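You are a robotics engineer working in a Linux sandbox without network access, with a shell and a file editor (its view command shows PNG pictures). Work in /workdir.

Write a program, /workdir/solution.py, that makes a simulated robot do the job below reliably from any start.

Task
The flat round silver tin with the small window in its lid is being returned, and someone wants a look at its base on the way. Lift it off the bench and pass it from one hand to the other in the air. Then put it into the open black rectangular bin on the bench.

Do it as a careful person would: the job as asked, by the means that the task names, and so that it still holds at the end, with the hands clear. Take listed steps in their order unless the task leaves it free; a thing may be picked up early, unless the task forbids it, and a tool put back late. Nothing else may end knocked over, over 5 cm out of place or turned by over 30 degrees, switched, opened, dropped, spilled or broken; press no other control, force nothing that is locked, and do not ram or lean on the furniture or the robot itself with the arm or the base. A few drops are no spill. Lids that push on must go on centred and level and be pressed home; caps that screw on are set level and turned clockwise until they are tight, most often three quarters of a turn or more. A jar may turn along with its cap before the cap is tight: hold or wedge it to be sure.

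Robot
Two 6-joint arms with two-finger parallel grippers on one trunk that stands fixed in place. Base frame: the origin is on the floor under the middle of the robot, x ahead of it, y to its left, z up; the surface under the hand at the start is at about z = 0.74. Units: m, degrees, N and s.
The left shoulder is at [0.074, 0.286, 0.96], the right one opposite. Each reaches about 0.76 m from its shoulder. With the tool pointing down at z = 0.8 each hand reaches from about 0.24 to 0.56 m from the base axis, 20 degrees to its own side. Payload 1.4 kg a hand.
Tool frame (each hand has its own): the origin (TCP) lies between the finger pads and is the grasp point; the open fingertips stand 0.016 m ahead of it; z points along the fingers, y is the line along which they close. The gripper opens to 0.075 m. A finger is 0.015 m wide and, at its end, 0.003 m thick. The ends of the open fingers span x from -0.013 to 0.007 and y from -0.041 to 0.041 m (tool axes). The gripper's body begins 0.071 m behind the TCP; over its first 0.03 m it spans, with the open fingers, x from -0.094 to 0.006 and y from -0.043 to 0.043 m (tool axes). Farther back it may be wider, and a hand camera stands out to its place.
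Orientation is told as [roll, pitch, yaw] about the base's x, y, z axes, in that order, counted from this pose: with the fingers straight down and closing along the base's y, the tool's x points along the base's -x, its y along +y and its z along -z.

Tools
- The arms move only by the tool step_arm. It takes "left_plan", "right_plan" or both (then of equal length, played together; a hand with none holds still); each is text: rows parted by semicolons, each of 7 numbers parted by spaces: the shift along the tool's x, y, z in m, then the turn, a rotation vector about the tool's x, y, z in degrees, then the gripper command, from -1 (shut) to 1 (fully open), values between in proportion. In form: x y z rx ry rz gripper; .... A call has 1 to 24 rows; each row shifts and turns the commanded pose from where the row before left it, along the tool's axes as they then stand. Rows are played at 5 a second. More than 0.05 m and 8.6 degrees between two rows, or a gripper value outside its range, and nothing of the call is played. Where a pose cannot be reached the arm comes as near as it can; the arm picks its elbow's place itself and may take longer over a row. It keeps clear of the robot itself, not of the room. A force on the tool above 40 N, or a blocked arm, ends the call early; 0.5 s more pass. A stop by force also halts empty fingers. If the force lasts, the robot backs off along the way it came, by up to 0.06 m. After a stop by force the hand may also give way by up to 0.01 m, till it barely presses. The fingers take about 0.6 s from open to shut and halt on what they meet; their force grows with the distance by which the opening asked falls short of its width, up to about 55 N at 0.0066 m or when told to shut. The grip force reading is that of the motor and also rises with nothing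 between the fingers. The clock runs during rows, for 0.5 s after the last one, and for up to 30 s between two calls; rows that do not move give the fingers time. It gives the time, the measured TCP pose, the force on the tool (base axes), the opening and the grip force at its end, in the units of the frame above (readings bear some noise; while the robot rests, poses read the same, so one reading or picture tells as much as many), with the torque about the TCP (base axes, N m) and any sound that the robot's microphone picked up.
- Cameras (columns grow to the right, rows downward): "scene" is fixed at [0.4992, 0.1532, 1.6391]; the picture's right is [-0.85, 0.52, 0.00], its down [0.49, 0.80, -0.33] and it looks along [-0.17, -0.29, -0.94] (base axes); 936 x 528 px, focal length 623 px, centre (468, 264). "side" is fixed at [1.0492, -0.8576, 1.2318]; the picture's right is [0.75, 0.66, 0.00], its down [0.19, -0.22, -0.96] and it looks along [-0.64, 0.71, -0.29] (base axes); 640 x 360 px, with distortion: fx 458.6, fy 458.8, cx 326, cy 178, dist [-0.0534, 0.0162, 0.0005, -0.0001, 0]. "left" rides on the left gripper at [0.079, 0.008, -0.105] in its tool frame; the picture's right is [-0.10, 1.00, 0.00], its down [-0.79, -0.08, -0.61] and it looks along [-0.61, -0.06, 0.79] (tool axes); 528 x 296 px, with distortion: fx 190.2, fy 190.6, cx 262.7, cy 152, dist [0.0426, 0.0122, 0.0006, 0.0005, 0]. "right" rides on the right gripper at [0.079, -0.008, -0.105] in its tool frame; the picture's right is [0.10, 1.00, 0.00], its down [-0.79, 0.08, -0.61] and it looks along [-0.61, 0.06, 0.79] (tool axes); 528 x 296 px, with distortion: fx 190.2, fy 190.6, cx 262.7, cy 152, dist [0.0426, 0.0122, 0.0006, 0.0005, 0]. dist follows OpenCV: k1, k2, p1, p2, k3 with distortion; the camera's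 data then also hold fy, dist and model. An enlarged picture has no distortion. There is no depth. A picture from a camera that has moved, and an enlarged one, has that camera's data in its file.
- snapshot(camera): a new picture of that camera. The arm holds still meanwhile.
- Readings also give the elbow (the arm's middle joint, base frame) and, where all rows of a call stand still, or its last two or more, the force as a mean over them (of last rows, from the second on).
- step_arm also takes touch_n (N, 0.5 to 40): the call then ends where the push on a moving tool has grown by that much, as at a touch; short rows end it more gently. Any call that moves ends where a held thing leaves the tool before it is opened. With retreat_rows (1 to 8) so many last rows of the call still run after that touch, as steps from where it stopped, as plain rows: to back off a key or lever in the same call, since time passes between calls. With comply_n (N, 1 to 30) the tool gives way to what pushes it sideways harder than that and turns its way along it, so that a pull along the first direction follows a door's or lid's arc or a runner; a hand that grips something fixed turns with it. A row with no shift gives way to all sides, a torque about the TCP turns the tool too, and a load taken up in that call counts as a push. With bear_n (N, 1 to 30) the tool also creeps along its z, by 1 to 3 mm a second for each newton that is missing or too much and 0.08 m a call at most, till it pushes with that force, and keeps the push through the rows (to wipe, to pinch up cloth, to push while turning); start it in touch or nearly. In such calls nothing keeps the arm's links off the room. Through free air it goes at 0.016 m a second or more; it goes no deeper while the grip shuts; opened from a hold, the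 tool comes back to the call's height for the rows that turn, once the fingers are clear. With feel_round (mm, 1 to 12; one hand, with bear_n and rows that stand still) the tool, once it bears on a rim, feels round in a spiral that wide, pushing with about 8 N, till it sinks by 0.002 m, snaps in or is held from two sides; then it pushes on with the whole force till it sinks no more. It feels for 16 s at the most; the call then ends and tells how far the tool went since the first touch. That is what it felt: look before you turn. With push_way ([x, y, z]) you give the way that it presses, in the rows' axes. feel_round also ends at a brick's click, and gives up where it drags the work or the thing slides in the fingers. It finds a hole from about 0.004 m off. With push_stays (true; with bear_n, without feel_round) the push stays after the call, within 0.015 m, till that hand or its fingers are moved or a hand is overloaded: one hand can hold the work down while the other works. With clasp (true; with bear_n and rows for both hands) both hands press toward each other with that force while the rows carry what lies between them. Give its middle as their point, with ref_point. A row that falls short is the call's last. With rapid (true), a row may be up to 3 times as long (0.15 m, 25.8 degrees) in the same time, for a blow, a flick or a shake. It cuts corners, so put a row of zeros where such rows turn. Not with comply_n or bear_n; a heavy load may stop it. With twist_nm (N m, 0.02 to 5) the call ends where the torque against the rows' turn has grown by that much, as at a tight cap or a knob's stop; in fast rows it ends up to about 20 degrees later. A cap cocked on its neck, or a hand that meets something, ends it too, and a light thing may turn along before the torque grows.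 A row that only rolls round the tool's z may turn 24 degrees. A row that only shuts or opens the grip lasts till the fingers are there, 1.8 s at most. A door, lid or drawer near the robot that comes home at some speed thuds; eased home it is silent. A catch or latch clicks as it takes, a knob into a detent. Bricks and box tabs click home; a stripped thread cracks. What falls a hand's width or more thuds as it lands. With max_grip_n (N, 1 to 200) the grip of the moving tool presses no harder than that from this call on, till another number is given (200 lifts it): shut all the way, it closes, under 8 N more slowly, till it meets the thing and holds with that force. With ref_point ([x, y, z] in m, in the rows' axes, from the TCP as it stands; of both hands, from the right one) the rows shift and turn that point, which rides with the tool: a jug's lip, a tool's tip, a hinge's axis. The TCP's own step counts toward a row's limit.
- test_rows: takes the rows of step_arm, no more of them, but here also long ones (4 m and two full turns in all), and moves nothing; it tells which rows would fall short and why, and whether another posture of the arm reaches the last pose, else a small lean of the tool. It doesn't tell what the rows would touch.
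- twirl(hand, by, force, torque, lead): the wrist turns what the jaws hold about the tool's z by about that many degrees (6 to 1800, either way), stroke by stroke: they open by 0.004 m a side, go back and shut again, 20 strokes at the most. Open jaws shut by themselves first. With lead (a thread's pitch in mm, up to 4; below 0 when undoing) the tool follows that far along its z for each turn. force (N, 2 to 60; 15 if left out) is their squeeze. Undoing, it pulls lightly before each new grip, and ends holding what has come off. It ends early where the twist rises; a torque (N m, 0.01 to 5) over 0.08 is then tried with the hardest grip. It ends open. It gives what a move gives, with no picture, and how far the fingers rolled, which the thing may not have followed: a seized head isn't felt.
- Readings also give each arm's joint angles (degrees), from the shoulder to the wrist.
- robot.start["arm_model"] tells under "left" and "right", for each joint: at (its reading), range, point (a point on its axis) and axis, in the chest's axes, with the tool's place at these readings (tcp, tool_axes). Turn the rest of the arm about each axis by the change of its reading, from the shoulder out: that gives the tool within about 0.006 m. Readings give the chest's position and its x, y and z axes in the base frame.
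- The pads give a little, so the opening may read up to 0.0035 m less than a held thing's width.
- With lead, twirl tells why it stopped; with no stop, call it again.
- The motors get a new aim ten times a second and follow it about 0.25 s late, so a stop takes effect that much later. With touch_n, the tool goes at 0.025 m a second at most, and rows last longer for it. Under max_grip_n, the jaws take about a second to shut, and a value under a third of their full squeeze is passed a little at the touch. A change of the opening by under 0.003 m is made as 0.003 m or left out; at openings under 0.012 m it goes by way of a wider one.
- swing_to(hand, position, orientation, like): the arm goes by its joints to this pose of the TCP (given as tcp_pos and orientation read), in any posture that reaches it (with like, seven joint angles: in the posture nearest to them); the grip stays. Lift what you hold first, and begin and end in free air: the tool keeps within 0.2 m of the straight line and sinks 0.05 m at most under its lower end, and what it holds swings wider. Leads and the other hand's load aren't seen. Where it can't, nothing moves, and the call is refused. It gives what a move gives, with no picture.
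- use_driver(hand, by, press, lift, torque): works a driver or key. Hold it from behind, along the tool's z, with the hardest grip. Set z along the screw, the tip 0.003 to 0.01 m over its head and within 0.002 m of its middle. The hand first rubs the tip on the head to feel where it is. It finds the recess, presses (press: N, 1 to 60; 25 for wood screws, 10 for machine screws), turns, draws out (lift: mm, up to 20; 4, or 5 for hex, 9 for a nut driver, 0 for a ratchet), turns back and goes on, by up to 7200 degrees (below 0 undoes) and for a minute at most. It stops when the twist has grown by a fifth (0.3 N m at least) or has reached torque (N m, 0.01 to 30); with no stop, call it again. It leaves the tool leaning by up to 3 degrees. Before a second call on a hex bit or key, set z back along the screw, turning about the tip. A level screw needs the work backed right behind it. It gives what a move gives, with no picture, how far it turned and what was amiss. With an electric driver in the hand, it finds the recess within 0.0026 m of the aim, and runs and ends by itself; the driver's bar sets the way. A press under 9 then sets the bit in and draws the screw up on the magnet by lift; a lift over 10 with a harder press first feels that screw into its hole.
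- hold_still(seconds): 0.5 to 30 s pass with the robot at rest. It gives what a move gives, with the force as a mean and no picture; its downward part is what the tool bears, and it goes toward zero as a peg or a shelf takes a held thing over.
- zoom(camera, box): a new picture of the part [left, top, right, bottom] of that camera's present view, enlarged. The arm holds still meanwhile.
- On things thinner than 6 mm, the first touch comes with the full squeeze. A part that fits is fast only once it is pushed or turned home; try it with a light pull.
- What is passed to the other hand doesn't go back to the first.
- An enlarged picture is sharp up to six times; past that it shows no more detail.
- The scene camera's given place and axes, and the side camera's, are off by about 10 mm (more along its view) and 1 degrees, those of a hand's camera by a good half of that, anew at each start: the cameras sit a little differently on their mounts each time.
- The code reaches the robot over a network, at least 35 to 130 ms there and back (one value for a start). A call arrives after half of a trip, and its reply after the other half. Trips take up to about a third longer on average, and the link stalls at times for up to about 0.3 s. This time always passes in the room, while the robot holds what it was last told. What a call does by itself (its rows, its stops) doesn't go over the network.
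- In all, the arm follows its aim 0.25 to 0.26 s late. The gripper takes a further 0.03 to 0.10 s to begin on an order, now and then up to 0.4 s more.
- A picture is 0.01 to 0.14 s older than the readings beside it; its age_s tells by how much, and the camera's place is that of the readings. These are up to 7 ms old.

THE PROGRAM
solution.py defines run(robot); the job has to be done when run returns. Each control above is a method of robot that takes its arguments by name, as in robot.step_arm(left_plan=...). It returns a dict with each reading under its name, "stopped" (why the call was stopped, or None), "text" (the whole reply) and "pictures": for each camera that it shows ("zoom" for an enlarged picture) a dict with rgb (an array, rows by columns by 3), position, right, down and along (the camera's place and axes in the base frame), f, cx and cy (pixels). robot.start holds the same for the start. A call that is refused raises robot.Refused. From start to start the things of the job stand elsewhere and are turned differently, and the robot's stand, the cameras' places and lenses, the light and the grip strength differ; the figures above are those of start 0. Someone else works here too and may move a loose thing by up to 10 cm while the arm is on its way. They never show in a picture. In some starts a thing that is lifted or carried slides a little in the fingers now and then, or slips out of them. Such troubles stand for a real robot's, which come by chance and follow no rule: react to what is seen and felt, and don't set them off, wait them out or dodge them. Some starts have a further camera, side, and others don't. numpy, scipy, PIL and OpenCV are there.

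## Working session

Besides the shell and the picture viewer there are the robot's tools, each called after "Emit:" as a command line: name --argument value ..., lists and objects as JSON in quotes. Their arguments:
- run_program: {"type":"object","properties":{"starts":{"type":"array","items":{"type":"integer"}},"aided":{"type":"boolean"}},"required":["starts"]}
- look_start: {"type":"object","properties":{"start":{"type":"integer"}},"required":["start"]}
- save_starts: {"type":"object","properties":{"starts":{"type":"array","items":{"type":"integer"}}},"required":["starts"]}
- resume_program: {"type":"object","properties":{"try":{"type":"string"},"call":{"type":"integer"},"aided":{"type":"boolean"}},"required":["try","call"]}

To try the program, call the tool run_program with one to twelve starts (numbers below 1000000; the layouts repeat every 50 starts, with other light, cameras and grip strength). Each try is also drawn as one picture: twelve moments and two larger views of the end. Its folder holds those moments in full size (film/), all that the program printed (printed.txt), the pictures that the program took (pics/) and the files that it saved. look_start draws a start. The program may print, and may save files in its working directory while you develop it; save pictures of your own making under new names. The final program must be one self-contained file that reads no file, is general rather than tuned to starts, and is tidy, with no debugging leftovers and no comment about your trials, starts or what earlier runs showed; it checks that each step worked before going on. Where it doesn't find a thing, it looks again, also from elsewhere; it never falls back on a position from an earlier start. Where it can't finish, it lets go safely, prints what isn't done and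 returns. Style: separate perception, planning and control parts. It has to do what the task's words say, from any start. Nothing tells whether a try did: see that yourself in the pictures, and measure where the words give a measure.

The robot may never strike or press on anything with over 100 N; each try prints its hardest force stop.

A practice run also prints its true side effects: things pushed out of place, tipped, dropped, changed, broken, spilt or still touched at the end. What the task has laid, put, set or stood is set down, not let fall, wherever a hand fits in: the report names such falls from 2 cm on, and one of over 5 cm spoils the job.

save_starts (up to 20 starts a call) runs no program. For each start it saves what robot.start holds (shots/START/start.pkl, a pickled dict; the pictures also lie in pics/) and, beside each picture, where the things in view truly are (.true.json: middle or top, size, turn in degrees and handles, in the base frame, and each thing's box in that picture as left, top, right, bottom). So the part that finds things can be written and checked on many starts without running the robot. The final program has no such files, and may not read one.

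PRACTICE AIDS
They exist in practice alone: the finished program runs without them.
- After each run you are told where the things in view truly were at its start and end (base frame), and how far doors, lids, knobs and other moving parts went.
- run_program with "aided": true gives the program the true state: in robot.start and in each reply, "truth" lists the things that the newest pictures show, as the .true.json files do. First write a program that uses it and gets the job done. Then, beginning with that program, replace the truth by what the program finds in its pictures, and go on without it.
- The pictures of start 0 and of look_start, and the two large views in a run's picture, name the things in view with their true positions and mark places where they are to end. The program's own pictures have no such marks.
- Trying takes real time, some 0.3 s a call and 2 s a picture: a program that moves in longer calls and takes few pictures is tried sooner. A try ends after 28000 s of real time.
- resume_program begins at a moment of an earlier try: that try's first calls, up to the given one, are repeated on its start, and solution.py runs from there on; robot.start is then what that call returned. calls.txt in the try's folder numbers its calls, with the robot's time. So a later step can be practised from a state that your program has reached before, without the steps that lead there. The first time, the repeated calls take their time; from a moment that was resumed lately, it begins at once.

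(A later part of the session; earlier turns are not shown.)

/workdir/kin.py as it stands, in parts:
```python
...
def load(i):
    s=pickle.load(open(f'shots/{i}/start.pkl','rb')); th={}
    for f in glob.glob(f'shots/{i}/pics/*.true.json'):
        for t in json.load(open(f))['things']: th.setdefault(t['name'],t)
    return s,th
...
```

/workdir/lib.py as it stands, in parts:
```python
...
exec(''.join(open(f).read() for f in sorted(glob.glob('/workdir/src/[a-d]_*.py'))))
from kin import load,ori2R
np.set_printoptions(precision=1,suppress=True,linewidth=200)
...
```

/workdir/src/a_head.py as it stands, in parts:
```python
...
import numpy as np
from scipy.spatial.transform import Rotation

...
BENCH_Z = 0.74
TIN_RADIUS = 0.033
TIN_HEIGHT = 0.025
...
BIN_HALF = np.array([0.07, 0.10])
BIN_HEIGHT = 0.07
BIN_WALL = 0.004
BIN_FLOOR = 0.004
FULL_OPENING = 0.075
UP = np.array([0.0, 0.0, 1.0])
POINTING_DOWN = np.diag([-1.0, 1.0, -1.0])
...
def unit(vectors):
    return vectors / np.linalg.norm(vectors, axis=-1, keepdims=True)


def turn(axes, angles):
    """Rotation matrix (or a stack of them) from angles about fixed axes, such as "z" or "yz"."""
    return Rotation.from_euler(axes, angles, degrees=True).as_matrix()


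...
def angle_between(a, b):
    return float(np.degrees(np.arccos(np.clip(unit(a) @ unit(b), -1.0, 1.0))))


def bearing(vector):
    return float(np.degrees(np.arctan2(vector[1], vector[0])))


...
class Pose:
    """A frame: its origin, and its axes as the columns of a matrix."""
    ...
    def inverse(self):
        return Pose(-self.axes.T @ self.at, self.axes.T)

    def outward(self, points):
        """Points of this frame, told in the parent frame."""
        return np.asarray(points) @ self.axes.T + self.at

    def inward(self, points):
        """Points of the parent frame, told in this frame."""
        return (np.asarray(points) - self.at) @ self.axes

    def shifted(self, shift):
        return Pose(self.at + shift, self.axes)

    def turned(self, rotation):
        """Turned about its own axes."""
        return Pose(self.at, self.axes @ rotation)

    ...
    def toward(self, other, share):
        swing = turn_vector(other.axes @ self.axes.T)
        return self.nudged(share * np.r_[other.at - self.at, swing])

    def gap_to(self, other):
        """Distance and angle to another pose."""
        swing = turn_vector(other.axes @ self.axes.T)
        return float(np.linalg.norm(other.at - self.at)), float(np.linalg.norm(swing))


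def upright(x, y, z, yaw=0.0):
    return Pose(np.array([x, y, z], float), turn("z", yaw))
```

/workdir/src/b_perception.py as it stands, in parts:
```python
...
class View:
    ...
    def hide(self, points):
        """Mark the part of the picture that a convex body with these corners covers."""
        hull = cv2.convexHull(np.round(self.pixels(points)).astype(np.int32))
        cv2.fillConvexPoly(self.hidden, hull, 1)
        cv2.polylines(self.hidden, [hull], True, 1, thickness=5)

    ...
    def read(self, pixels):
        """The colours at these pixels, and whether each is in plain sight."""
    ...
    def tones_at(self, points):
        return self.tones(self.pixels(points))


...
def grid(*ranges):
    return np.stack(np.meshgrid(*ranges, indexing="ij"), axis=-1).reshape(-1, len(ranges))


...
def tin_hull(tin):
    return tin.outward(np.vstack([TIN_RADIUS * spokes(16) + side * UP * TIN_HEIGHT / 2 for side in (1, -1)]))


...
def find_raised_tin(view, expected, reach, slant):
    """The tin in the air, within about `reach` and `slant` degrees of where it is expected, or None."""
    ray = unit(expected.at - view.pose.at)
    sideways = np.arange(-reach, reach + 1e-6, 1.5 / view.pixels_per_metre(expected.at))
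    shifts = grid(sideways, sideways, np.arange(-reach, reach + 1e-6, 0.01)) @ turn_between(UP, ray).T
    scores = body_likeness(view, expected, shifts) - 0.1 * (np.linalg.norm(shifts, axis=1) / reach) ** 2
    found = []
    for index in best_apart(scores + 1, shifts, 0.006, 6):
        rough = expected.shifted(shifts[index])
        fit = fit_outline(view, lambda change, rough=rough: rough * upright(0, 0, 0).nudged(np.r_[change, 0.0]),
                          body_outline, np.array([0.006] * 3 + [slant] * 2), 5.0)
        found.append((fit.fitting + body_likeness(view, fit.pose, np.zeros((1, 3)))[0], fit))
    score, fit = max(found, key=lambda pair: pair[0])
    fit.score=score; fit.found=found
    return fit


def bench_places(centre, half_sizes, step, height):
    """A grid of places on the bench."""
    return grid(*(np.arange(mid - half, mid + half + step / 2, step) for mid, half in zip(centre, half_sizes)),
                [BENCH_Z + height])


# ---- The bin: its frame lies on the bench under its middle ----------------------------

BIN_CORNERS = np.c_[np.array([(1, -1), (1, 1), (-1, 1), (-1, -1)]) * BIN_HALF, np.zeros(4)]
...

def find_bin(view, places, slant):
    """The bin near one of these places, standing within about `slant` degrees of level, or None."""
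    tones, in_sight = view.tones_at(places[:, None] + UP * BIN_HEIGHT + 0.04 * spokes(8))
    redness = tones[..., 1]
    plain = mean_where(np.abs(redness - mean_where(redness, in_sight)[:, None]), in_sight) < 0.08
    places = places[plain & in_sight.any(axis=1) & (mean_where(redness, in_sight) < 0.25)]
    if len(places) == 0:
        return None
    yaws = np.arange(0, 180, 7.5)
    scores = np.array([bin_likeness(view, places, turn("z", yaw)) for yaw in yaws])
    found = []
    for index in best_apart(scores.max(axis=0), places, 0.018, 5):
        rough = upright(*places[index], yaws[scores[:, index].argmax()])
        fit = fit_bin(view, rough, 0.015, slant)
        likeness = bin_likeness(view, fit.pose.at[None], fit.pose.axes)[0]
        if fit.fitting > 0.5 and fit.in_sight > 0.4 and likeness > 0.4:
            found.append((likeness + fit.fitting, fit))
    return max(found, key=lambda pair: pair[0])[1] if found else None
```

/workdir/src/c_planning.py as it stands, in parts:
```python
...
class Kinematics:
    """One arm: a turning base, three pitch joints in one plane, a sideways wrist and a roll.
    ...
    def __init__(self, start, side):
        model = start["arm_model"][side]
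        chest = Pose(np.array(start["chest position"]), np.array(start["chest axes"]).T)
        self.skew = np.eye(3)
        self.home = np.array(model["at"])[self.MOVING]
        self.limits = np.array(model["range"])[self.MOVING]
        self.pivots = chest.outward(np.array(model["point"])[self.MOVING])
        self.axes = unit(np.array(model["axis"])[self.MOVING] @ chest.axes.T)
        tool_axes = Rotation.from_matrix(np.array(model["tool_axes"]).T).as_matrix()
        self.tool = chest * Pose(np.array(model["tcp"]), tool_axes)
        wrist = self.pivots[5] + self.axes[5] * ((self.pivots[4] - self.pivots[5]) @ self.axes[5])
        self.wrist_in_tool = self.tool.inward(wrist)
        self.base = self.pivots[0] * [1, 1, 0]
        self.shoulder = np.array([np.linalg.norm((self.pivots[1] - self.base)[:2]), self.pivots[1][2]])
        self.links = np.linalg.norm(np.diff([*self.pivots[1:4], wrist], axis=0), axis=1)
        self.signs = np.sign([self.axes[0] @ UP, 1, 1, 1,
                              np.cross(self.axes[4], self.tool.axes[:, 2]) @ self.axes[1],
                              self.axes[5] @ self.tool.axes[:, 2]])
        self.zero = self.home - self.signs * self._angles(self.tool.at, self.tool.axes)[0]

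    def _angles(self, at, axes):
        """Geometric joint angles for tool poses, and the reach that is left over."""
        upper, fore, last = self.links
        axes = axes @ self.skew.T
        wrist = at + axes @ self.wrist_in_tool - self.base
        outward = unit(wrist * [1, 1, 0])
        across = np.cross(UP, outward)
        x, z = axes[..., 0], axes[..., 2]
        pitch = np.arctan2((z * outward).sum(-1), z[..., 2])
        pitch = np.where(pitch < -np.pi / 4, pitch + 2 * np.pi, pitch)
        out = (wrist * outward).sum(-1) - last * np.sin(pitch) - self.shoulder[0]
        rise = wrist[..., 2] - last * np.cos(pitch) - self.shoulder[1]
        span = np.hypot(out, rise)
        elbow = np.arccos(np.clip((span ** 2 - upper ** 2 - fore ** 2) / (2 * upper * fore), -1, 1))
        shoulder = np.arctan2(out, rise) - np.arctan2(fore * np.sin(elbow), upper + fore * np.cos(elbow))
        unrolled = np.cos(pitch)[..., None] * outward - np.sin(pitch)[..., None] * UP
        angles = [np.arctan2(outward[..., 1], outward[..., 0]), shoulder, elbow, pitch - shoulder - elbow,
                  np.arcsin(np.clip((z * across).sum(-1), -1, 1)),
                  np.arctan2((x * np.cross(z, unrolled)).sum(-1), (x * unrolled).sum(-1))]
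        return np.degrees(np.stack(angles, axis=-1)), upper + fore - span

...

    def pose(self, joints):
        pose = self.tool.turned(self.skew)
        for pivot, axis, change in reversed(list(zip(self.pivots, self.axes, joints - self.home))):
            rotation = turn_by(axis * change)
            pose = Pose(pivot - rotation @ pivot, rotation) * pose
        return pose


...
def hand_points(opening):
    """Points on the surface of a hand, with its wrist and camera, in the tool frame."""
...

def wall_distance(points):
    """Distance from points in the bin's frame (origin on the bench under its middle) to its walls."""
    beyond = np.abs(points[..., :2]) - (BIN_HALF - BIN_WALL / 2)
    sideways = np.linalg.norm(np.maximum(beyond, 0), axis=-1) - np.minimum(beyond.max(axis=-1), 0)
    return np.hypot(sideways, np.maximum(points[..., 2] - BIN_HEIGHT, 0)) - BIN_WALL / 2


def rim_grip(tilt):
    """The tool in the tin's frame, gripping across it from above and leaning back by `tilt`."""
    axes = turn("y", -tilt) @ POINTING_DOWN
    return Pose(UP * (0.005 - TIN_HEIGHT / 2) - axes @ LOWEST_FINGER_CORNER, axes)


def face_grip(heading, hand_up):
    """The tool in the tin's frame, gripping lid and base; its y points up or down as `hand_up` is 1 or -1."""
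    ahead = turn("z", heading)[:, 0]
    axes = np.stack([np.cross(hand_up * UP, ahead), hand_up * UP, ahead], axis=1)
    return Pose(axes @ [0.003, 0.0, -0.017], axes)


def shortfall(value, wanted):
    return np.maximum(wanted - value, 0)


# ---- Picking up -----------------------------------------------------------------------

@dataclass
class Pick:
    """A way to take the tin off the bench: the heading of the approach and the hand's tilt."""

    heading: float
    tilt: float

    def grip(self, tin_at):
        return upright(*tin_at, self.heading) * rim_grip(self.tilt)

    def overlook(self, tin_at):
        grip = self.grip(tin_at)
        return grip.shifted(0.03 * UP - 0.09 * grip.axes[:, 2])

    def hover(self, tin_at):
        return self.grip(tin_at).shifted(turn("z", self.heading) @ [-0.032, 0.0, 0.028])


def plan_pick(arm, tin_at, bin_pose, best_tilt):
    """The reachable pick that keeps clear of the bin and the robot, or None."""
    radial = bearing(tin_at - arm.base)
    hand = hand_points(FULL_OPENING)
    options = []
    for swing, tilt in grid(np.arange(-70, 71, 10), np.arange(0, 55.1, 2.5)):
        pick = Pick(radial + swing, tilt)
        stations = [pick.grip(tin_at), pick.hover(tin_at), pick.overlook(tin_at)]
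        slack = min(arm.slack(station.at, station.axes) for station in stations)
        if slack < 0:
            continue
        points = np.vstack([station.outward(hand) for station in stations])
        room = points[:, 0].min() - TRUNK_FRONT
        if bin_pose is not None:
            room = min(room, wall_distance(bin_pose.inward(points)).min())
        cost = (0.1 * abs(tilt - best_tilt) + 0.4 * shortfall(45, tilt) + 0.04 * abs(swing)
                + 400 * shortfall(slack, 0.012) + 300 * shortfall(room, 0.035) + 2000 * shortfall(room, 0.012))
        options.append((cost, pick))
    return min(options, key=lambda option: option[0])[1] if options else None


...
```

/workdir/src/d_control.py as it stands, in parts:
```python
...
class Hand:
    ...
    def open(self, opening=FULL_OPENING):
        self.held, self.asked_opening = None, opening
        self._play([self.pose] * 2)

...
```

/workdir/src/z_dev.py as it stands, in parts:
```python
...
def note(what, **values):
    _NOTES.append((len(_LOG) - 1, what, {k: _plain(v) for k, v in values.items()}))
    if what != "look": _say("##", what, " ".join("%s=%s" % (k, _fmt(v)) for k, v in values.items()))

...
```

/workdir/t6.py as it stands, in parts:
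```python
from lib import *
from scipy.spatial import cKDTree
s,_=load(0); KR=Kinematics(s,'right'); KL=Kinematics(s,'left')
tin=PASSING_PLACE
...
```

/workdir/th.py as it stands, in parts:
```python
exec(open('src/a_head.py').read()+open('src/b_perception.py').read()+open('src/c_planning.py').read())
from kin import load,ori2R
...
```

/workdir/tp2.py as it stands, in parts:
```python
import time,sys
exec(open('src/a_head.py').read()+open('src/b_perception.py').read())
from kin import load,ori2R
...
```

View /workdir/viz/m.png

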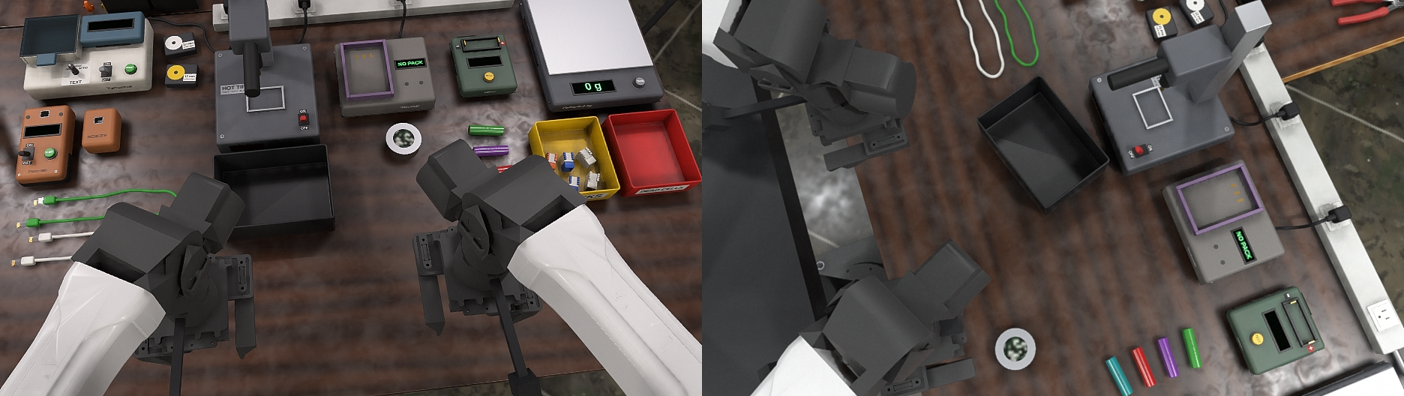

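```bash
cd /workdir && python3 - <<'EOF'
p='src/b_perception.py'; s=open(p).read()
s=s.replace('''    score, fit = max(found, key=lambda pair: pair[0])
    fit.score=score; fit.found=found
    return fit
''','''    score, fit = max(found, key=lambda pair: pair[0])
    note("raised", score=score, fit=fit)
    return fit if score > 0.75 and fit.in_sight > 0.5 else None
''')
a=s.index('def bench_places('); b=s.index('# ---- The bin:')
s=s[:a]+'''def places_near(centre, reach, step):
    """A level grid of places round `centre`."""
    offsets = np.arange(-reach, reach + step / 2, step)
    return centre + grid(offsets, offsets, [0.0])


def on_bench(view, point, height):
    """Where the camera's ray through `point` comes down to this height over the bench."""
    ray = point - view.pose.at
    return view.pose.at + ray * (BENCH_Z + height - view.pose.at[2]) / ray[2]


def find_clutter(view, tin):
    """Places round the tin where the picture shows something of another colour than wood or grey."""
    places = places_near(tin.at, 0.1, 0.004)
    view.hide(tin_hull(tin))
    tones, in_sight = view.tones_at(places)
    colours = tones[:, 1:]
    wood = np.median(colours[in_sight], axis=0)
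    share = np.clip(colours @ wood / (wood @ wood), -0.3, 1.6)
    strange = in_sight & (np.linalg.norm(colours - share[:, None] * wood, axis=1) > 0.4)
    side = round(len(places) ** 0.5)
    solid = cv2.morphologyEx(strange.reshape(side, side).astype(np.uint8), cv2.MORPH_OPEN, np.ones((2, 2)))
    return places[solid.ravel() > 0]


'''+s[b:]
s=s.replace('''def find_bin(view, places, slant):
    """The bin near one of these places, standing within about `slant` degrees of level, or None."""''',
'''def find_bin(view, places, slant, yaws=None):
    """The bin near one of these places and yaws, standing within about `slant` degrees of level, or None."""''')
s=s.replace("    yaws = np.arange(0, 180, 7.5)\n","    yaws = np.arange(0, 180, 7.5) if yaws is None else yaws\n")
s=s.replace('''        if fit.fitting > 0.5 and fit.in_sight > 0.4 and likeness > 0.4:''','''        if fit.fitting > 0.55 and fit.in_sight > 0.35 and likeness > 0.25:''')
open(p,'w').write(s)

p='src/c_planning.py'; s=open(p).read()
s=s.replace('''        self.skew = np.eye(3)
''','''        self.flip = np.diag([1.0, 1.0 if side == "right" else -1.0, 1.0])
        self.skew = np.eye(3)
''')
s=s.replace('''    def _angles(self, at, axes):''','''    def own(self, pose):
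        """This arm's counterpart of a pose that is given for the right arm."""
        return Pose(self.flip @ pose.at, self.flip @ pose.axes @ self.flip)

    def _angles(self, at, axes):''')
s=s.replace('''    def pose(self, joints):''','''    def least_slack(self, poses):
        return self.slack(np.array([pose.at for pose in poses]), np.array([pose.axes for pose in poses])).min()

    def pose(self, joints):''')
a=s.index('def wall_distance'); b=s.index('def rim_grip')
s=s[:a]+'''def beyond_walls(points):
    """How far points in the bin's frame lie outside the middle of its walls, seen from above."""
    beyond = np.abs(points[..., :2]) - (BIN_HALF - BIN_WALL / 2)
    return np.linalg.norm(np.maximum(beyond, 0), axis=-1) + np.minimum(beyond.max(axis=-1), 0)


def wall_distance(points):
    """Distance from points in the bin's frame to its walls."""
    return np.hypot(beyond_walls(points), np.maximum(points[..., 2] - BIN_HEIGHT, 0)) - BIN_WALL / 2


'''+s[b:]
a=s.index('# ---- Picking up')
s=s[:a]+'''# ---- Picking up -----------------------------------------------------------------------

TRUNK_FRONT = 0.15
CAMERA_IN_TOOL = np.array([0.079, 0.0, -0.105])


@dataclass
class Pick:
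    """A way to take the tin off the bench: the heading of the approach and the hand's tilt."""

    heading: float
    tilt: float

    def grip(self, tin_at):
        return upright(*tin_at, self.heading) * rim_grip(self.tilt)

    def hover(self, tin_at):
        """Just short of the grip, with the fingers above the lid and the camera high enough to see it."""
        grip = self.grip(tin_at)
        rise = max(0.028, tin_at[2] + 0.072 - grip.outward(CAMERA_IN_TOOL)[2])
        return grip.shifted(turn("z", self.heading) @ [-0.032, 0.0, rise])

    def overlook(self, tin_at):
        """High enough to see the tin's surroundings and to clear what stands on the bench."""
        return self.hover(tin_at).shifted(turn("z", self.heading) @ [-0.015, 0.0, 0.09])


def plan_pick(arm, tin_at, bin_pose, clutter):
    """The reachable pick that keeps clear of the bin, the clutter and the robot, or None."""
    radial = bearing(tin_at - arm.base)
    hand = hand_points(FULL_OPENING)
    near = cKDTree(clutter) if len(clutter) else None
    options = []
    for swing, tilt in grid(np.arange(-80, 81, 10), np.arange(0, 55.1, 2.5)):
        pick = Pick(radial + swing, tilt)
        grip, hover = pick.grip(tin_at), pick.hover(tin_at)
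        stations = [grip, grip.toward(hover, 0.5), hover, pick.overlook(tin_at)]
        slack = arm.least_slack(stations)
        if slack < 0:
            continue
        points = np.vstack([station.outward(hand) for station in stations])
        room = min(points[:, 0].min() - TRUNK_FRONT, wall_distance(bin_pose.inward(points)).min())
        leeway = 1.0 if near is None else near.query(points[points[:, 2] < tin_at[2] + 0.04])[0].min()
        cost = (0.1 * abs(tilt - 35) + 0.2 * shortfall(tilt, 25) + 0.4 * shortfall(45, tilt) + 0.04 * abs(swing)
                + 400 * shortfall(slack, 0.012) + 300 * shortfall(room, 0.03) + 2000 * shortfall(room, 0.012)
                + 200 * shortfall(leeway, 0.025) + 1000 * shortfall(leeway, 0.012))
        options.append((cost, pick))
    return cheapest(options)


# ---- Showing and passing; poses are given for the right arm, or with it as the giver ---

REST = Pose(np.array([0.33, -0.33, 0.98]), turn("y", -15) @ POINTING_DOWN)
SHOWING_PLACE = np.array([0.50, -0.18, 0.97])
RECEIVING_GRIP = face_grip(195, -1)


def plan_showing(arm, held):
    """A tool pose that turns the held tin's base out to the room."""
    options = []
    for heading, spin in grid(np.arange(-30, 31, 15), np.arange(60, 301, 15)):
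        tool = arm.own(Pose(SHOWING_PLACE, turn("zyz", [spin, -90, heading]))) * held.inverse()
        options.append((1000 * shortfall(arm.least_slack([tool]), 0.045) + 0.2 * abs(heading) + 0.02 * spin, tool))
    return cheapest(options)


@dataclass
class Receiving:
    """The taking hand's way to a tin that the other hand holds by its rim."""

    tin: Pose
    in_tin: Pose

    def grip(self, short=0.0):
        grip = self.tin * self.in_tin
        return grip.shifted(-short * grip.axes[:, 2])

    def overlook(self):
        """From above and well back, where the camera sees the lid."""
        lid_side = np.sign(self.in_tin.axes[2, 1])
        raised = self.grip().turned(turn("x", 25 * lid_side))
        return raised.shifted(raised.axes @ [0.0, 0.055 * lid_side, -0.145])


def plan_passing(giver, taker, held, bin_pose):
    """Where to pass the tin: in easy reach of both arms and, if that can be, not over the bin."""
    options = []
    for x, y, yaw in grid([0.38, 0.42, 0.46], [-0.17, -0.13, -0.09, -0.05], [60, 70, 80, 90]):
        way = Receiving(giver.own(Pose(np.array([x, y, 0.93]), turn("yz", [-20, yaw]))), giver.own(RECEIVING_GRIP))
        slack = min(giver.least_slack([way.tin * held.inverse()]),
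                    taker.least_slack([way.overlook(), way.grip(0.07), way.grip()]))
        aside = beyond_walls(bin_pose.inward(way.tin.at))
        options.append((300 * shortfall(slack, 0.045) + 40 * shortfall(aside, 0.07) + 0.01 * abs(yaw - 80), way))
    return cheapest(options)


# ---- Laying down ----------------------------------------------------------------------

LOOKING_DISTANCE = 0.17
RIM_DISTANCE = 0.09


@dataclass
class Placing:
    """A way to set the tin down: the tool in the bin's frame at the touch, and its way in and out."""

    tool: Pose
    way_out: np.ndarray
    opening: float
    room: float

    def station(self, bin_pose, distance):
        return bin_pose * self.tool.shifted(distance * self.way_out)


def resting_height(slant):
    """Height of the tin's middle when it stands on its edge, `slant` degrees from lying flat."""
    return TIN_RADIUS * np.sin(np.radians(slant)) + TIN_HEIGHT / 2 * np.cos(np.radians(slant))


def plan_placing(arm, bin_pose, held, grip_width, present):
    """The reachable way into the bin that leaves the tin flattest and the hand clear of the walls, or None.

    Of like ways it takes the one nearest to the `present` tool pose. The hand stays on the robot's
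    side of the bin's far edge, behind which tall things may stand.
    """
    opening = min(grip_width + 0.03, FULL_OPENING)
    body = np.vstack([hand_points(opening), tin_hull(held)])
    spots = grid(np.arange(-0.04, 0.041, 0.005), np.arange(-0.072, 0.073, 0.008), [BIN_FLOOR])
    radial = bearing(bin_pose.at - arm.base)
    far_edge = bin_pose.outward(BIN_CORNERS)[:, 0].max()
    options = []
    for swing, tilt, roll in grid(np.arange(-70, 71, 10), np.arange(0, 56, 5), [-90, 0, 90]):
        world_axes = turn("z", radial + swing) @ turn("y", -tilt) @ POINTING_DOWN @ turn("z", roll)
        slant = angle_between(world_axes @ held.axes[:, 2], UP)
        if slant > 62:
            continue
        axes = bin_pose.axes.T @ world_axes
        way_out = unit(UP - axes[:, 2])
        ats = spots + resting_height(slant) * UP - axes @ held.at
        slack = np.min([arm.slack(bin_pose.outward(ats + distance * way_out),
                                  np.broadcast_to(world_axes, (len(ats), 3, 3)))
                        for distance in (0, RIM_DISTANCE, LOOKING_DISTANCE)], axis=0)
        ats, slack = ats[slack > 0.002], slack[slack > 0.002]
        if len(ats) == 0:
            continue
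        points = np.vstack([body @ axes.T + distance * way_out for distance in (0, 0.015, 0.03, 0.05)])
        room = wall_distance(ats[:, None] + points[points[:, 2] + ats[0, 2] < BIN_HEIGHT + 0.03]).min(axis=1)
        behind = far_edge - bin_pose.outward(ats + 0.05 * way_out)[:, 0] - (body @ world_axes.T)[:, 0].max()
        costs = (0.06 * slant + 0.012 * abs(swing) + 0.005 * present.gap_to(Pose(present.at, world_axes))[1]
                 + 300 * shortfall(slack, 0.018) + 150 * shortfall(room, 0.022) + 500 * shortfall(room, 0.012)
                 + 100 * shortfall(behind, 0.04) * (far_edge > 0.6))
        best = int(costs.argmin())
        options.append((costs[best], Placing(Pose(ats[best], axes), way_out, opening, float(room[best]))))
    return cheapest(options)
'''
s=s.replace('''    return np.maximum(wanted - value, 0)
''','''    return np.maximum(wanted - value, 0)


def cheapest(options):
    """Of pairs of a cost and a choice, the cheapest choice, or None if there are none."""
    return min(options, key=lambda option: option[0])[1] if options else None
''')
open(p,'w').write(s)
p='src/a_head.py'; s=open(p).read()
s=s.replace("from scipy.spatial.transform","from scipy.spatial import cKDTree\nfrom scipy.spatial.transform")
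open(p,'w').write(s)
EOF
sed -i 's/^from kin import/def note(*a,**k): pass\nfrom kin import/' lib.py
cat > tpl.py <<'EOF'
from lib import *
np.set_printoptions(precision=0)
for i in range(50):
    s,th=load(i); KR=Kinematics(s,'right'); KL=Kinematics(s,'left')
    c=np.array(th['desiccant tin']['centre']); b=th['returns bin']; B=upright(*b['centre'][:2],0.74,b['yaw'])
    t=time.process_time(); p=plan_pick(KR,c,B,[]); t1=time.process_time()
    line='%2d '%i
    if p:
        g=p.grip(c); line+='sw %3.0f t %4.1f sl %2.0f rm %3.0f'%(p.heading-bearing(c-KR.base),p.tilt,1e3*KR.slack(g.at,g.axes),1e3*wall_distance(B.inward(g.outward(hand_points(.075)))).min())
        h=rim_grip(p.tilt).inverse(); w=plan_passing(KR,KL,h,B); sh=plan_showing(KR,h)
        line+=' | show %2.0f pass %s %2.0f sl %2.0f aside %3.0f'%(KR.least_slack([sh])*1e3,w.tin.at[:2]*100,bearing(w.tin.axes[:,0]),1e3*min(KR.least_slack([w.tin*h.inverse()]),KL.least_slack([w.overlook(),w.grip()])),1e3*beyond_walls(B.inward(w.tin.at)))
    else: line+='NO PICK'
    held=RECEIVING_GRIP.inverse(); q=plan_placing(KL,B,held,0.025,w.grip()); t2=time.process_time()
    if q:
        T=q.station(B,0); far=B.outward(BIN_CORNERS)[:,0].max()
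        line+=' | az %4.0f t %.0f rm %2.0f sl %2.0f far %.2f beh %3.0f'%(bearing(T.axes[:,2]),angle_between(T.axes[:,2],-UP),q.room*1e3,1e3*KL.slack(T.at,T.axes),far,1e3*(far-q.station(B,.1).outward(hand_points(.055))[:,0].max()))
    print(line,'%.1f'%(t2-t1) if i<3 else '')
EOF
python3 tpl.py
```

```text
 0 sw  20 t 32.5 sl 76 rm 178 | show 46 pass [ 38. -17.] 80 sl 55 aside 166 | az  -86 t 50 rm 12 sl 54 far 0.63 beh  26 1.8
 1 sw   0 t 35.0 sl 160 rm 217 | show 45 pass [ 38. -17.] 80 sl 55 aside 202 | az  -94 t 30 rm 10 sl 129 far 0.56 beh  48 1.5
 2 sw   0 t 35.0 sl 108 rm  77 | show 45 pass [ 38. -17.] 80 sl 55 aside 130 | az  -15 t 45 rm 13 sl 32 far 0.57 beh 104 1.4
 3 sw   0 t 35.0 sl 22 rm  73 | show 45 pass [ 38. -17.] 80 sl 56 aside 148 | az  -53 t 45 rm 11 sl 48 far 0.66 beh  42 
 4 sw   0 t 35.0 sl 124 rm 285 | show 45 pass [ 38. -17.] 80 sl 56 aside 213 | az  -87 t 30 rm  9 sl 175 far 0.53 beh  63 
 5 sw   0 t 40.0 sl 16 rm  83 | show 44 pass [ 38. -17.] 80 sl 56 aside 219 | az  -72 t 50 rm 12 sl 36 far 0.67 beh  14 
 6 sw   0 t 35.0 sl 134 rm  63 | show 45 pass [ 38. -17.] 80 sl 55 aside 104 | az  -94 t 30 rm 10 sl 63 far 0.59 beh  42 
 7 sw   0 t 35.0 sl 142 rm 228 | show 45 pass [ 38. -17.] 80 sl 55 aside 272 | az    2 t 35 rm  8 sl 27 far 0.59 beh  82 
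 8 sw   0 t 35.0 sl 115 rm 160 | show 45 pass [ 38. -17.] 80 sl 55 aside 202 | az  -82 t 30 rm  9 sl 58 far 0.64 beh  43 
 9 sw   0 t 35.0 sl 14 rm  67 | show 45 pass [ 38. -17.] 80 sl 55 aside 298 | az    3 t 35 rm  8 sl 29 far 0.52 beh  55 
10 sw   0 t 47.5 sl 10 rm 131 | show 54 pass [ 38. -17.] 80 sl 55 aside 157 | az  -97 t 30 rm 13 sl 64 far 0.61 beh  50 
11 sw   0 t 35.0 sl 108 rm 275 | show 45 pass [ 38. -17.] 80 sl 55 aside 287 | az  -73 t 45 rm 13 sl 133 far 0.51 beh  18 
12 sw   0 t 35.0 sl 150 rm  92 | show 45 pass [ 38. -17.] 80 sl 55 aside 213 | az  -23 t 40 rm 15 sl 88 far 0.64 beh  82 
13 sw  30 t 37.5 sl 52 rm  31 | show 44 pass [ 38. -17.] 80 sl 55 aside 220 | az   -4 t 35 rm 11 sl 27 far 0.65 beh 100 
14 sw   0 t 35.0 sl 65 rm  89 | show 45 pass [ 38. -17.] 80 sl 55 aside 183 | az -100 t 30 rm  9 sl 72 far 0.56 beh  15 
15 sw   0 t 35.0 sl 39 rm 128 | show 45 pass [ 38. -17.] 80 sl 55 aside 204 | az  -82 t 30 rm  9 sl 48 far 0.67 beh  66 
16 sw   0 t 35.0 sl 118 rm 107 | show 45 pass [ 38. -17.] 80 sl 55 aside 109 | az  -44 t 30 rm  9 sl 22 far 0.66 beh  51 
17 sw   0 t 35.0 sl 85 rm  45 | show 45 pass [ 38. -17.] 80 sl 55 aside 271 | az   -9 t 50 rm 12 sl 61 far 0.64 beh 105 
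18 sw   0 t 35.0 sl 23 rm 115 | show 45 pass [ 38. -17.] 80 sl 56 aside 112 | az  -82 t 30 rm  9 sl 45 far 0.63 beh  49 
19 sw   0 t 35.0 sl 112 rm 164 | show 45 pass [ 38. -17.] 80 sl 55 aside 222 | az  -52 t 45 rm 12 sl 83 far 0.68 beh  47 
20 sw   0 t 35.0 sl 118 rm  80 | show 45 pass [ 38. -17.] 80 sl 55 aside 240 | az  -79 t 35 rm 11 sl 53 far 0.66 beh  47 
21 sw   0 t 45.0 sl 10 rm 154 | show 55 pass [ 38. -17.] 80 sl 55 aside 257 | az  -29 t 50 rm 12 sl 109 far 0.65 beh 106 
22 sw  30 t 35.0 sl 115 rm  31 | show 45 pass [ 38. -17.] 80 sl 55 aside 197 | az  -43 t 40 rm 15 sl 141 far 0.63 beh  56 
23 sw   0 t 35.0 sl 180 rm  74 | show 45 pass [ 38. -17.] 80 sl 55 aside 176 | az  -55 t 40 rm 15 sl 169 far 0.55 beh  17 
24 sw   0 t 35.0 sl 163 rm 108 | show 45 pass [ 38. -17.] 80 sl 56 aside 162 | az  -77 t 50 rm 12 sl 69 far 0.63 beh  19 
25 sw   0 t 35.0 sl 95 rm  31 | show 45 pass [ 38. -17.] 80 sl 55 aside 275 | az  -63 t 45 rm 12 sl 106 far 0.63 beh  22 
26 sw   0 t 35.0 sl 114 rm  83 | show 45 pass [ 38. -17.] 80 sl 56 aside 225 | az  -91 t 30 rm  7 sl 58 far 0.64 beh  64 
27 sw   0 t 35.0 sl 144 rm  75 | show 45 pass [ 38. -17.] 80 sl 55 aside 237 | az  -80 t 30 rm  9 sl 141 far 0.59 beh  67 
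28 sw   0 t 35.0 sl 54 rm 154 | show 45 pass [ 38. -17.] 80 sl 55 aside 191 | az  -83 t 30 rm 10 sl 89 far 0.62 beh  64 
29 sw   0 t 35.0 sl 140 rm  65 | show 45 pass [ 38. -17.] 80 sl 55 aside 177 | az  -75 t 30 rm  9 sl 92 far 0.64 beh  70 
30 sw   0 t 35.0 sl 75 rm  80 | show 45 pass [ 38. -17.] 80 sl 56 aside 275 | az    1 t 50 rm  9 sl 33 far 0.56 beh  90 
31 sw   0 t 35.0 sl 180 rm 180 | show 45 pass [ 38. -17.] 80 sl 55 aside 189 | az  -84 t 30 rm  9 sl 58 far 0.65 beh  65 
32 sw  10 t 35.0 sl 78 rm 127 | show 45 pass [ 38. -17.] 80 sl 55 aside 169 | az  -79 t 45 rm 13 sl 146 far 0.53 beh  23 
33 sw   0 t 35.0 sl 104 rm 128 | show 45 pass [ 38. -17.] 80 sl 55 aside 172 | az  -96 t 30 rm 10 sl 77 far 0.60 beh  53 
34 sw   0 t 35.0 sl 117 rm 102 | show 45 pass [ 38. -17.] 80 sl 55 aside 150 | az  -39 t 30 rm 19 sl 117 far 0.60 beh  49 
35 sw   0 t 35.0 sl 95 rm 130 | show 45 pass [ 38. -17.] 80 sl 55 aside 213 | az  -15 t 50 rm 12 sl 61 far 0.54 beh 109 
36 sw  30 t 35.0 sl 73 rm  30 | show 45 pass [ 38. -17.] 80 sl 55 aside 226 | az  -44 t 55 rm  5 sl 33 far 0.72 beh  37 
37 sw   0 t 35.0 sl 85 rm 152 | show 45 pass [ 38. -17.] 80 sl 55 aside 223 | az  -52 t 35 rm 16 sl 140 far 0.49 beh  15 
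38 sw   0 t 35.0 sl 137 rm 222 | show 45 pass [ 38. -17.] 80 sl 56 aside 204 | az  -64 t 45 rm 13 sl 155 far 0.50 beh  11 
39 sw  10 t 55.0 sl  6 rm  17 | show 51 pass [ 38. -13.] 80 sl 49 aside 220 | az  -77 t 45 rm 12 sl 37 far 0.66 beh  18 
40 sw   0 t 35.0 sl 116 rm  41 | show 45 pass [ 38. -17.] 80 sl 55 aside 109 | az  -93 t 30 rm 14 sl 56 far 0.60 beh  49 
41 sw   0 t 35.0 sl 65 rm  69 | show 45 pass [ 38. -17.] 80 sl 55 aside 151 | az  -23 t 45 rm 13 sl 59 far 0.60 beh 111 
42 sw   0 t 35.0 sl 101 rm  64 | show 45 pass [ 38. -17.] 80 sl 56 aside 159 | az  -88 t 35 rm 12 sl 45 far 0.64 beh  50 
43 sw   0 t 35.0 sl 22 rm  86 | show 45 pass [ 38. -17.] 80 sl 56 aside 177 | az   -9 t 55 rm  5 sl 38 far 0.62 beh 112 
44 sw   0 t 35.0 sl 115 rm 100 | show 45 pass [ 38. -17.] 80 sl 56 aside 182 | az  -10 t 50 rm 12 sl 35 far 0.61 beh 106 
45 sw   0 t 35.0 sl 142 rm  68 | show 45 pass [ 38. -17.] 80 sl 55 aside 269 | az    2 t 35 rm  8 sl 29 far 0.74 beh  66 
46 sw   0 t 35.0 sl 43 rm  54 | show 45 pass [ 38. -17.] 80 sl 55 aside 139 | az  -79 t 40 rm 14 sl 57 far 0.62 beh  25 
47 sw   0 t 35.0 sl 106 rm 123 | show 45 pass [ 38. -17.] 80 sl 55 aside 199 | az  -95 t 30 rm 12 sl 155 far 0.53 beh  53 
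48 sw   0 t 35.0 sl 72 rm 122 | show 45 pass [ 38. -17.] 80 sl 55 aside 235 | az  -91 t 30 rm  9 sl 71 far 0.63 beh  61 
49 sw   0 t 35.0 sl 159 rm  68 | show 45 pass [ 38. -17.] 80 sl 55 aside 175 | az  -96 t 40 rm 14 sl 90 far 0.58 beh  36 
```

```bash
cd /workdir && ls && cat build.sh && cat src/a_head.py && cat src/z_dev.py
```

```text
build.sh
devlib.py
exp1.py
fing.py
kin.py
lib.py
mont.py
pics
pm.py
pm2.py
runs
shots
solution.py
src
start0
summ.py
t1.py
t2.py
t3.py
t4.py
t5.py
t6.py
t7.py
t8.py
t9.py
th.py
tk.py
tp1.py
tp2.py
tpl.py
viz
#!/bin/bash
# build.sh dev|final
cd /workdir
if [ "$1" = dev ]; then cat src/[a-e]_*.py src/z_dev.py > solution.py
else cat src/[a-e]_*.py | grep -v '^\s*note(' > solution.py; fi
python3 -c "import ast;ast.parse(open('solution.py').read())" && wc -l solution.py
"""Lift the silver tin, show its base, pass it to the other hand and lay it in the black bin."""

from dataclasses import dataclass

import cv2
import numpy as np
from scipy.spatial import cKDTree
from scipy.spatial.transform import Rotation

# Sizes in metres, angles in degrees unless a name says otherwise.
BENCH_Z = 0.74
TIN_RADIUS = 0.033
TIN_HEIGHT = 0.025
WINDOW_RADIUS = 0.0198
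BIN_HALF = np.array([0.07, 0.10])
BIN_HEIGHT = 0.07
BIN_WALL = 0.004
BIN_FLOOR = 0.004
FULL_OPENING = 0.075

UP = np.array([0.0, 0.0, 1.0])
POINTING_DOWN = np.diag([-1.0, 1.0, -1.0])


# ======================================================================================
# Geometry
# ======================================================================================

def unit(vectors):
    return vectors / np.linalg.norm(vectors, axis=-1, keepdims=True)


def turn(axes, angles):
    """Rotation matrix (or a stack of them) from angles about fixed axes, such as "z" or "yz"."""
    return Rotation.from_euler(axes, angles, degrees=True).as_matrix()


def turn_by(vector):
    """Rotation matrix from a rotation vector in degrees."""
    return Rotation.from_rotvec(vector, degrees=True).as_matrix()


def turn_vector(matrix):
    return Rotation.from_matrix(matrix).as_rotvec(degrees=True)


def turn_between(start, end):
    """The smallest rotation that takes one direction to another."""
    return Rotation.align_vectors([end], [start])[0].as_matrix()


def angle_between(a, b):
    return float(np.degrees(np.arccos(np.clip(unit(a) @ unit(b), -1.0, 1.0))))


def bearing(vector):
    return float(np.degrees(np.arctan2(vector[1], vector[0])))


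@dataclass(frozen=True)
class Pose:
    """A frame: its origin, and its axes as the columns of a matrix."""

    at: np.ndarray
    axes: np.ndarray

    def __mul__(self, other):
        return Pose(self.outward(other.at), self.axes @ other.axes)

    def inverse(self):
        return Pose(-self.axes.T @ self.at, self.axes.T)

    def outward(self, points):
        """Points of this frame, told in the parent frame."""
        return np.asarray(points) @ self.axes.T + self.at

    def inward(self, points):
        """Points of the parent frame, told in this frame."""
        return (np.asarray(points) - self.at) @ self.axes

    def shifted(self, shift):
        return Pose(self.at + shift, self.axes)

    def turned(self, rotation):
        """Turned about its own axes."""
        return Pose(self.at, self.axes @ rotation)

    def nudged(self, change):
        """Shifted by change[:3] and turned about its origin by change[3:], in the parent's axes."""
        return Pose(self.at + change[:3], turn_by(change[3:]) @ self.axes)

    def toward(self, other, share):
        swing = turn_vector(other.axes @ self.axes.T)
        return self.nudged(share * np.r_[other.at - self.at, swing])

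    def gap_to(self, other):
        """Distance and angle to another pose."""
        swing = turn_vector(other.axes @ self.axes.T)
        return float(np.linalg.norm(other.at - self.at)), float(np.linalg.norm(swing))


def upright(x, y, z, yaw=0.0):
    return Pose(np.array([x, y, z], float), turn("z", yaw))


# ---- development only ----
import pickle as _pickle, time as _time, traceback as _tb
np.set_printoptions(precision=1, suppress=True, linewidth=200)
_LOG = []
_TRUTH = {}

def _fmt(v):
    if isinstance(v, Pose):
        return "(%s z%s yaw %.0f)" % (v.at * 1000, v.axes[:, 2] * 57.3, bearing(v.axes[:, 0]))
    if isinstance(v, Sighting):
        return "%s sight %.2f fit %.2f" % (_fmt(v.pose), v.in_sight, v.fitting)
    if isinstance(v, Hand):
        return "%s skew %s" % (_fmt(v.pose), turn_vector(v.arm.skew))
    if isinstance(v, np.ndarray):
        return str(v * 1000)
    if isinstance(v, float):
        return "%.4f" % v
    return str(v)

_TEXT, _NOTES = [], []
def _say(*a): _TEXT.append(" ".join(str(x) for x in a))
def _plain(v):
    if isinstance(v, Pose): return (v.at, v.axes)
    if isinstance(v, Sighting): return (v.pose.at, v.pose.axes, v.in_sight, v.fitting)
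    if isinstance(v, Hand): return dict(side=v.side, reading=_plain(v.reading), skew=v.arm.skew, mount=_plain(v.mount), opening=v.opening, held=_plain(v.held))
    if isinstance(v, (np.ndarray, float, int, str, bool, type(None))): return v
    return str(v)

def note(what, **values):
    _NOTES.append((len(_LOG) - 1, what, {k: _plain(v) for k, v in values.items()}))
    if what != "look": _say("##", what, " ".join("%s=%s" % (k, _fmt(v)) for k, v in values.items()))

class _Proxy:
    def __init__(self, robot):
        self._robot, self.start, self.Refused = robot, robot.start, robot.Refused
        _LOG.append(("start", {}, robot.start))
    def __getattr__(self, name):
        def call(**kw):
            reply = getattr(self._robot, name)(**kw)
            _LOG.append((name, kw, reply))
            n = len(_LOG) - 1
            if name in ("step_arm", "hold_still"):
                side = "left" if "left_plan" in kw else "right"
                odd = {k: v for k, v in reply.items() if not k.startswith(("left_", "right_", "chest", "left joints", "right joints")) and k not in ("text", "t", "pictures", "truth") and v}
                _say("%3d t%5.1f %s %s rows %d %s at %s F %s w %.1f/%.1f q %s %s" % (n, reply["t"], name[:4], side[0], kw.get(side + "_plan", "").count(";") + 1,
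                      {k: v for k, v in kw.items() if "plan" not in k} or "", np.array(reply[side + "_tcp_pos"]) * 1000, reply[side + "_wrist_force"],
                      reply["left_grip_width"] * 1000, reply["right_grip_width"] * 1000, np.round(reply[side + "_joint angles"]).astype(int)[[0, 1, 3, 4, 5, 6]], odd or ""))
            else:
                t = [x for x in reply.get("truth", []) if x["name"] in ("desiccant tin", "returns bin")] if isinstance(reply.get("truth"), list) else []
                _say("%3d %s %s" % (n, name, kw), " ".join("%s %s yaw %s tilt %s" % (x["name"][-3:], x["centre"], x["yaw"], x["tilt"]) for x in t))
            return reply
        return call

_run = run
def run(robot):
    try:
        _run(_Proxy(robot))
    except Exception:
        print(_tb.format_exc())
    open("dev.txt", "w").write("\n".join(_TEXT) + "\n")
    _pickle.dump(_NOTES, open("notes.pkl", "wb"))
    _pickle.dump(_LOG, open("log.pkl", "wb"))
```

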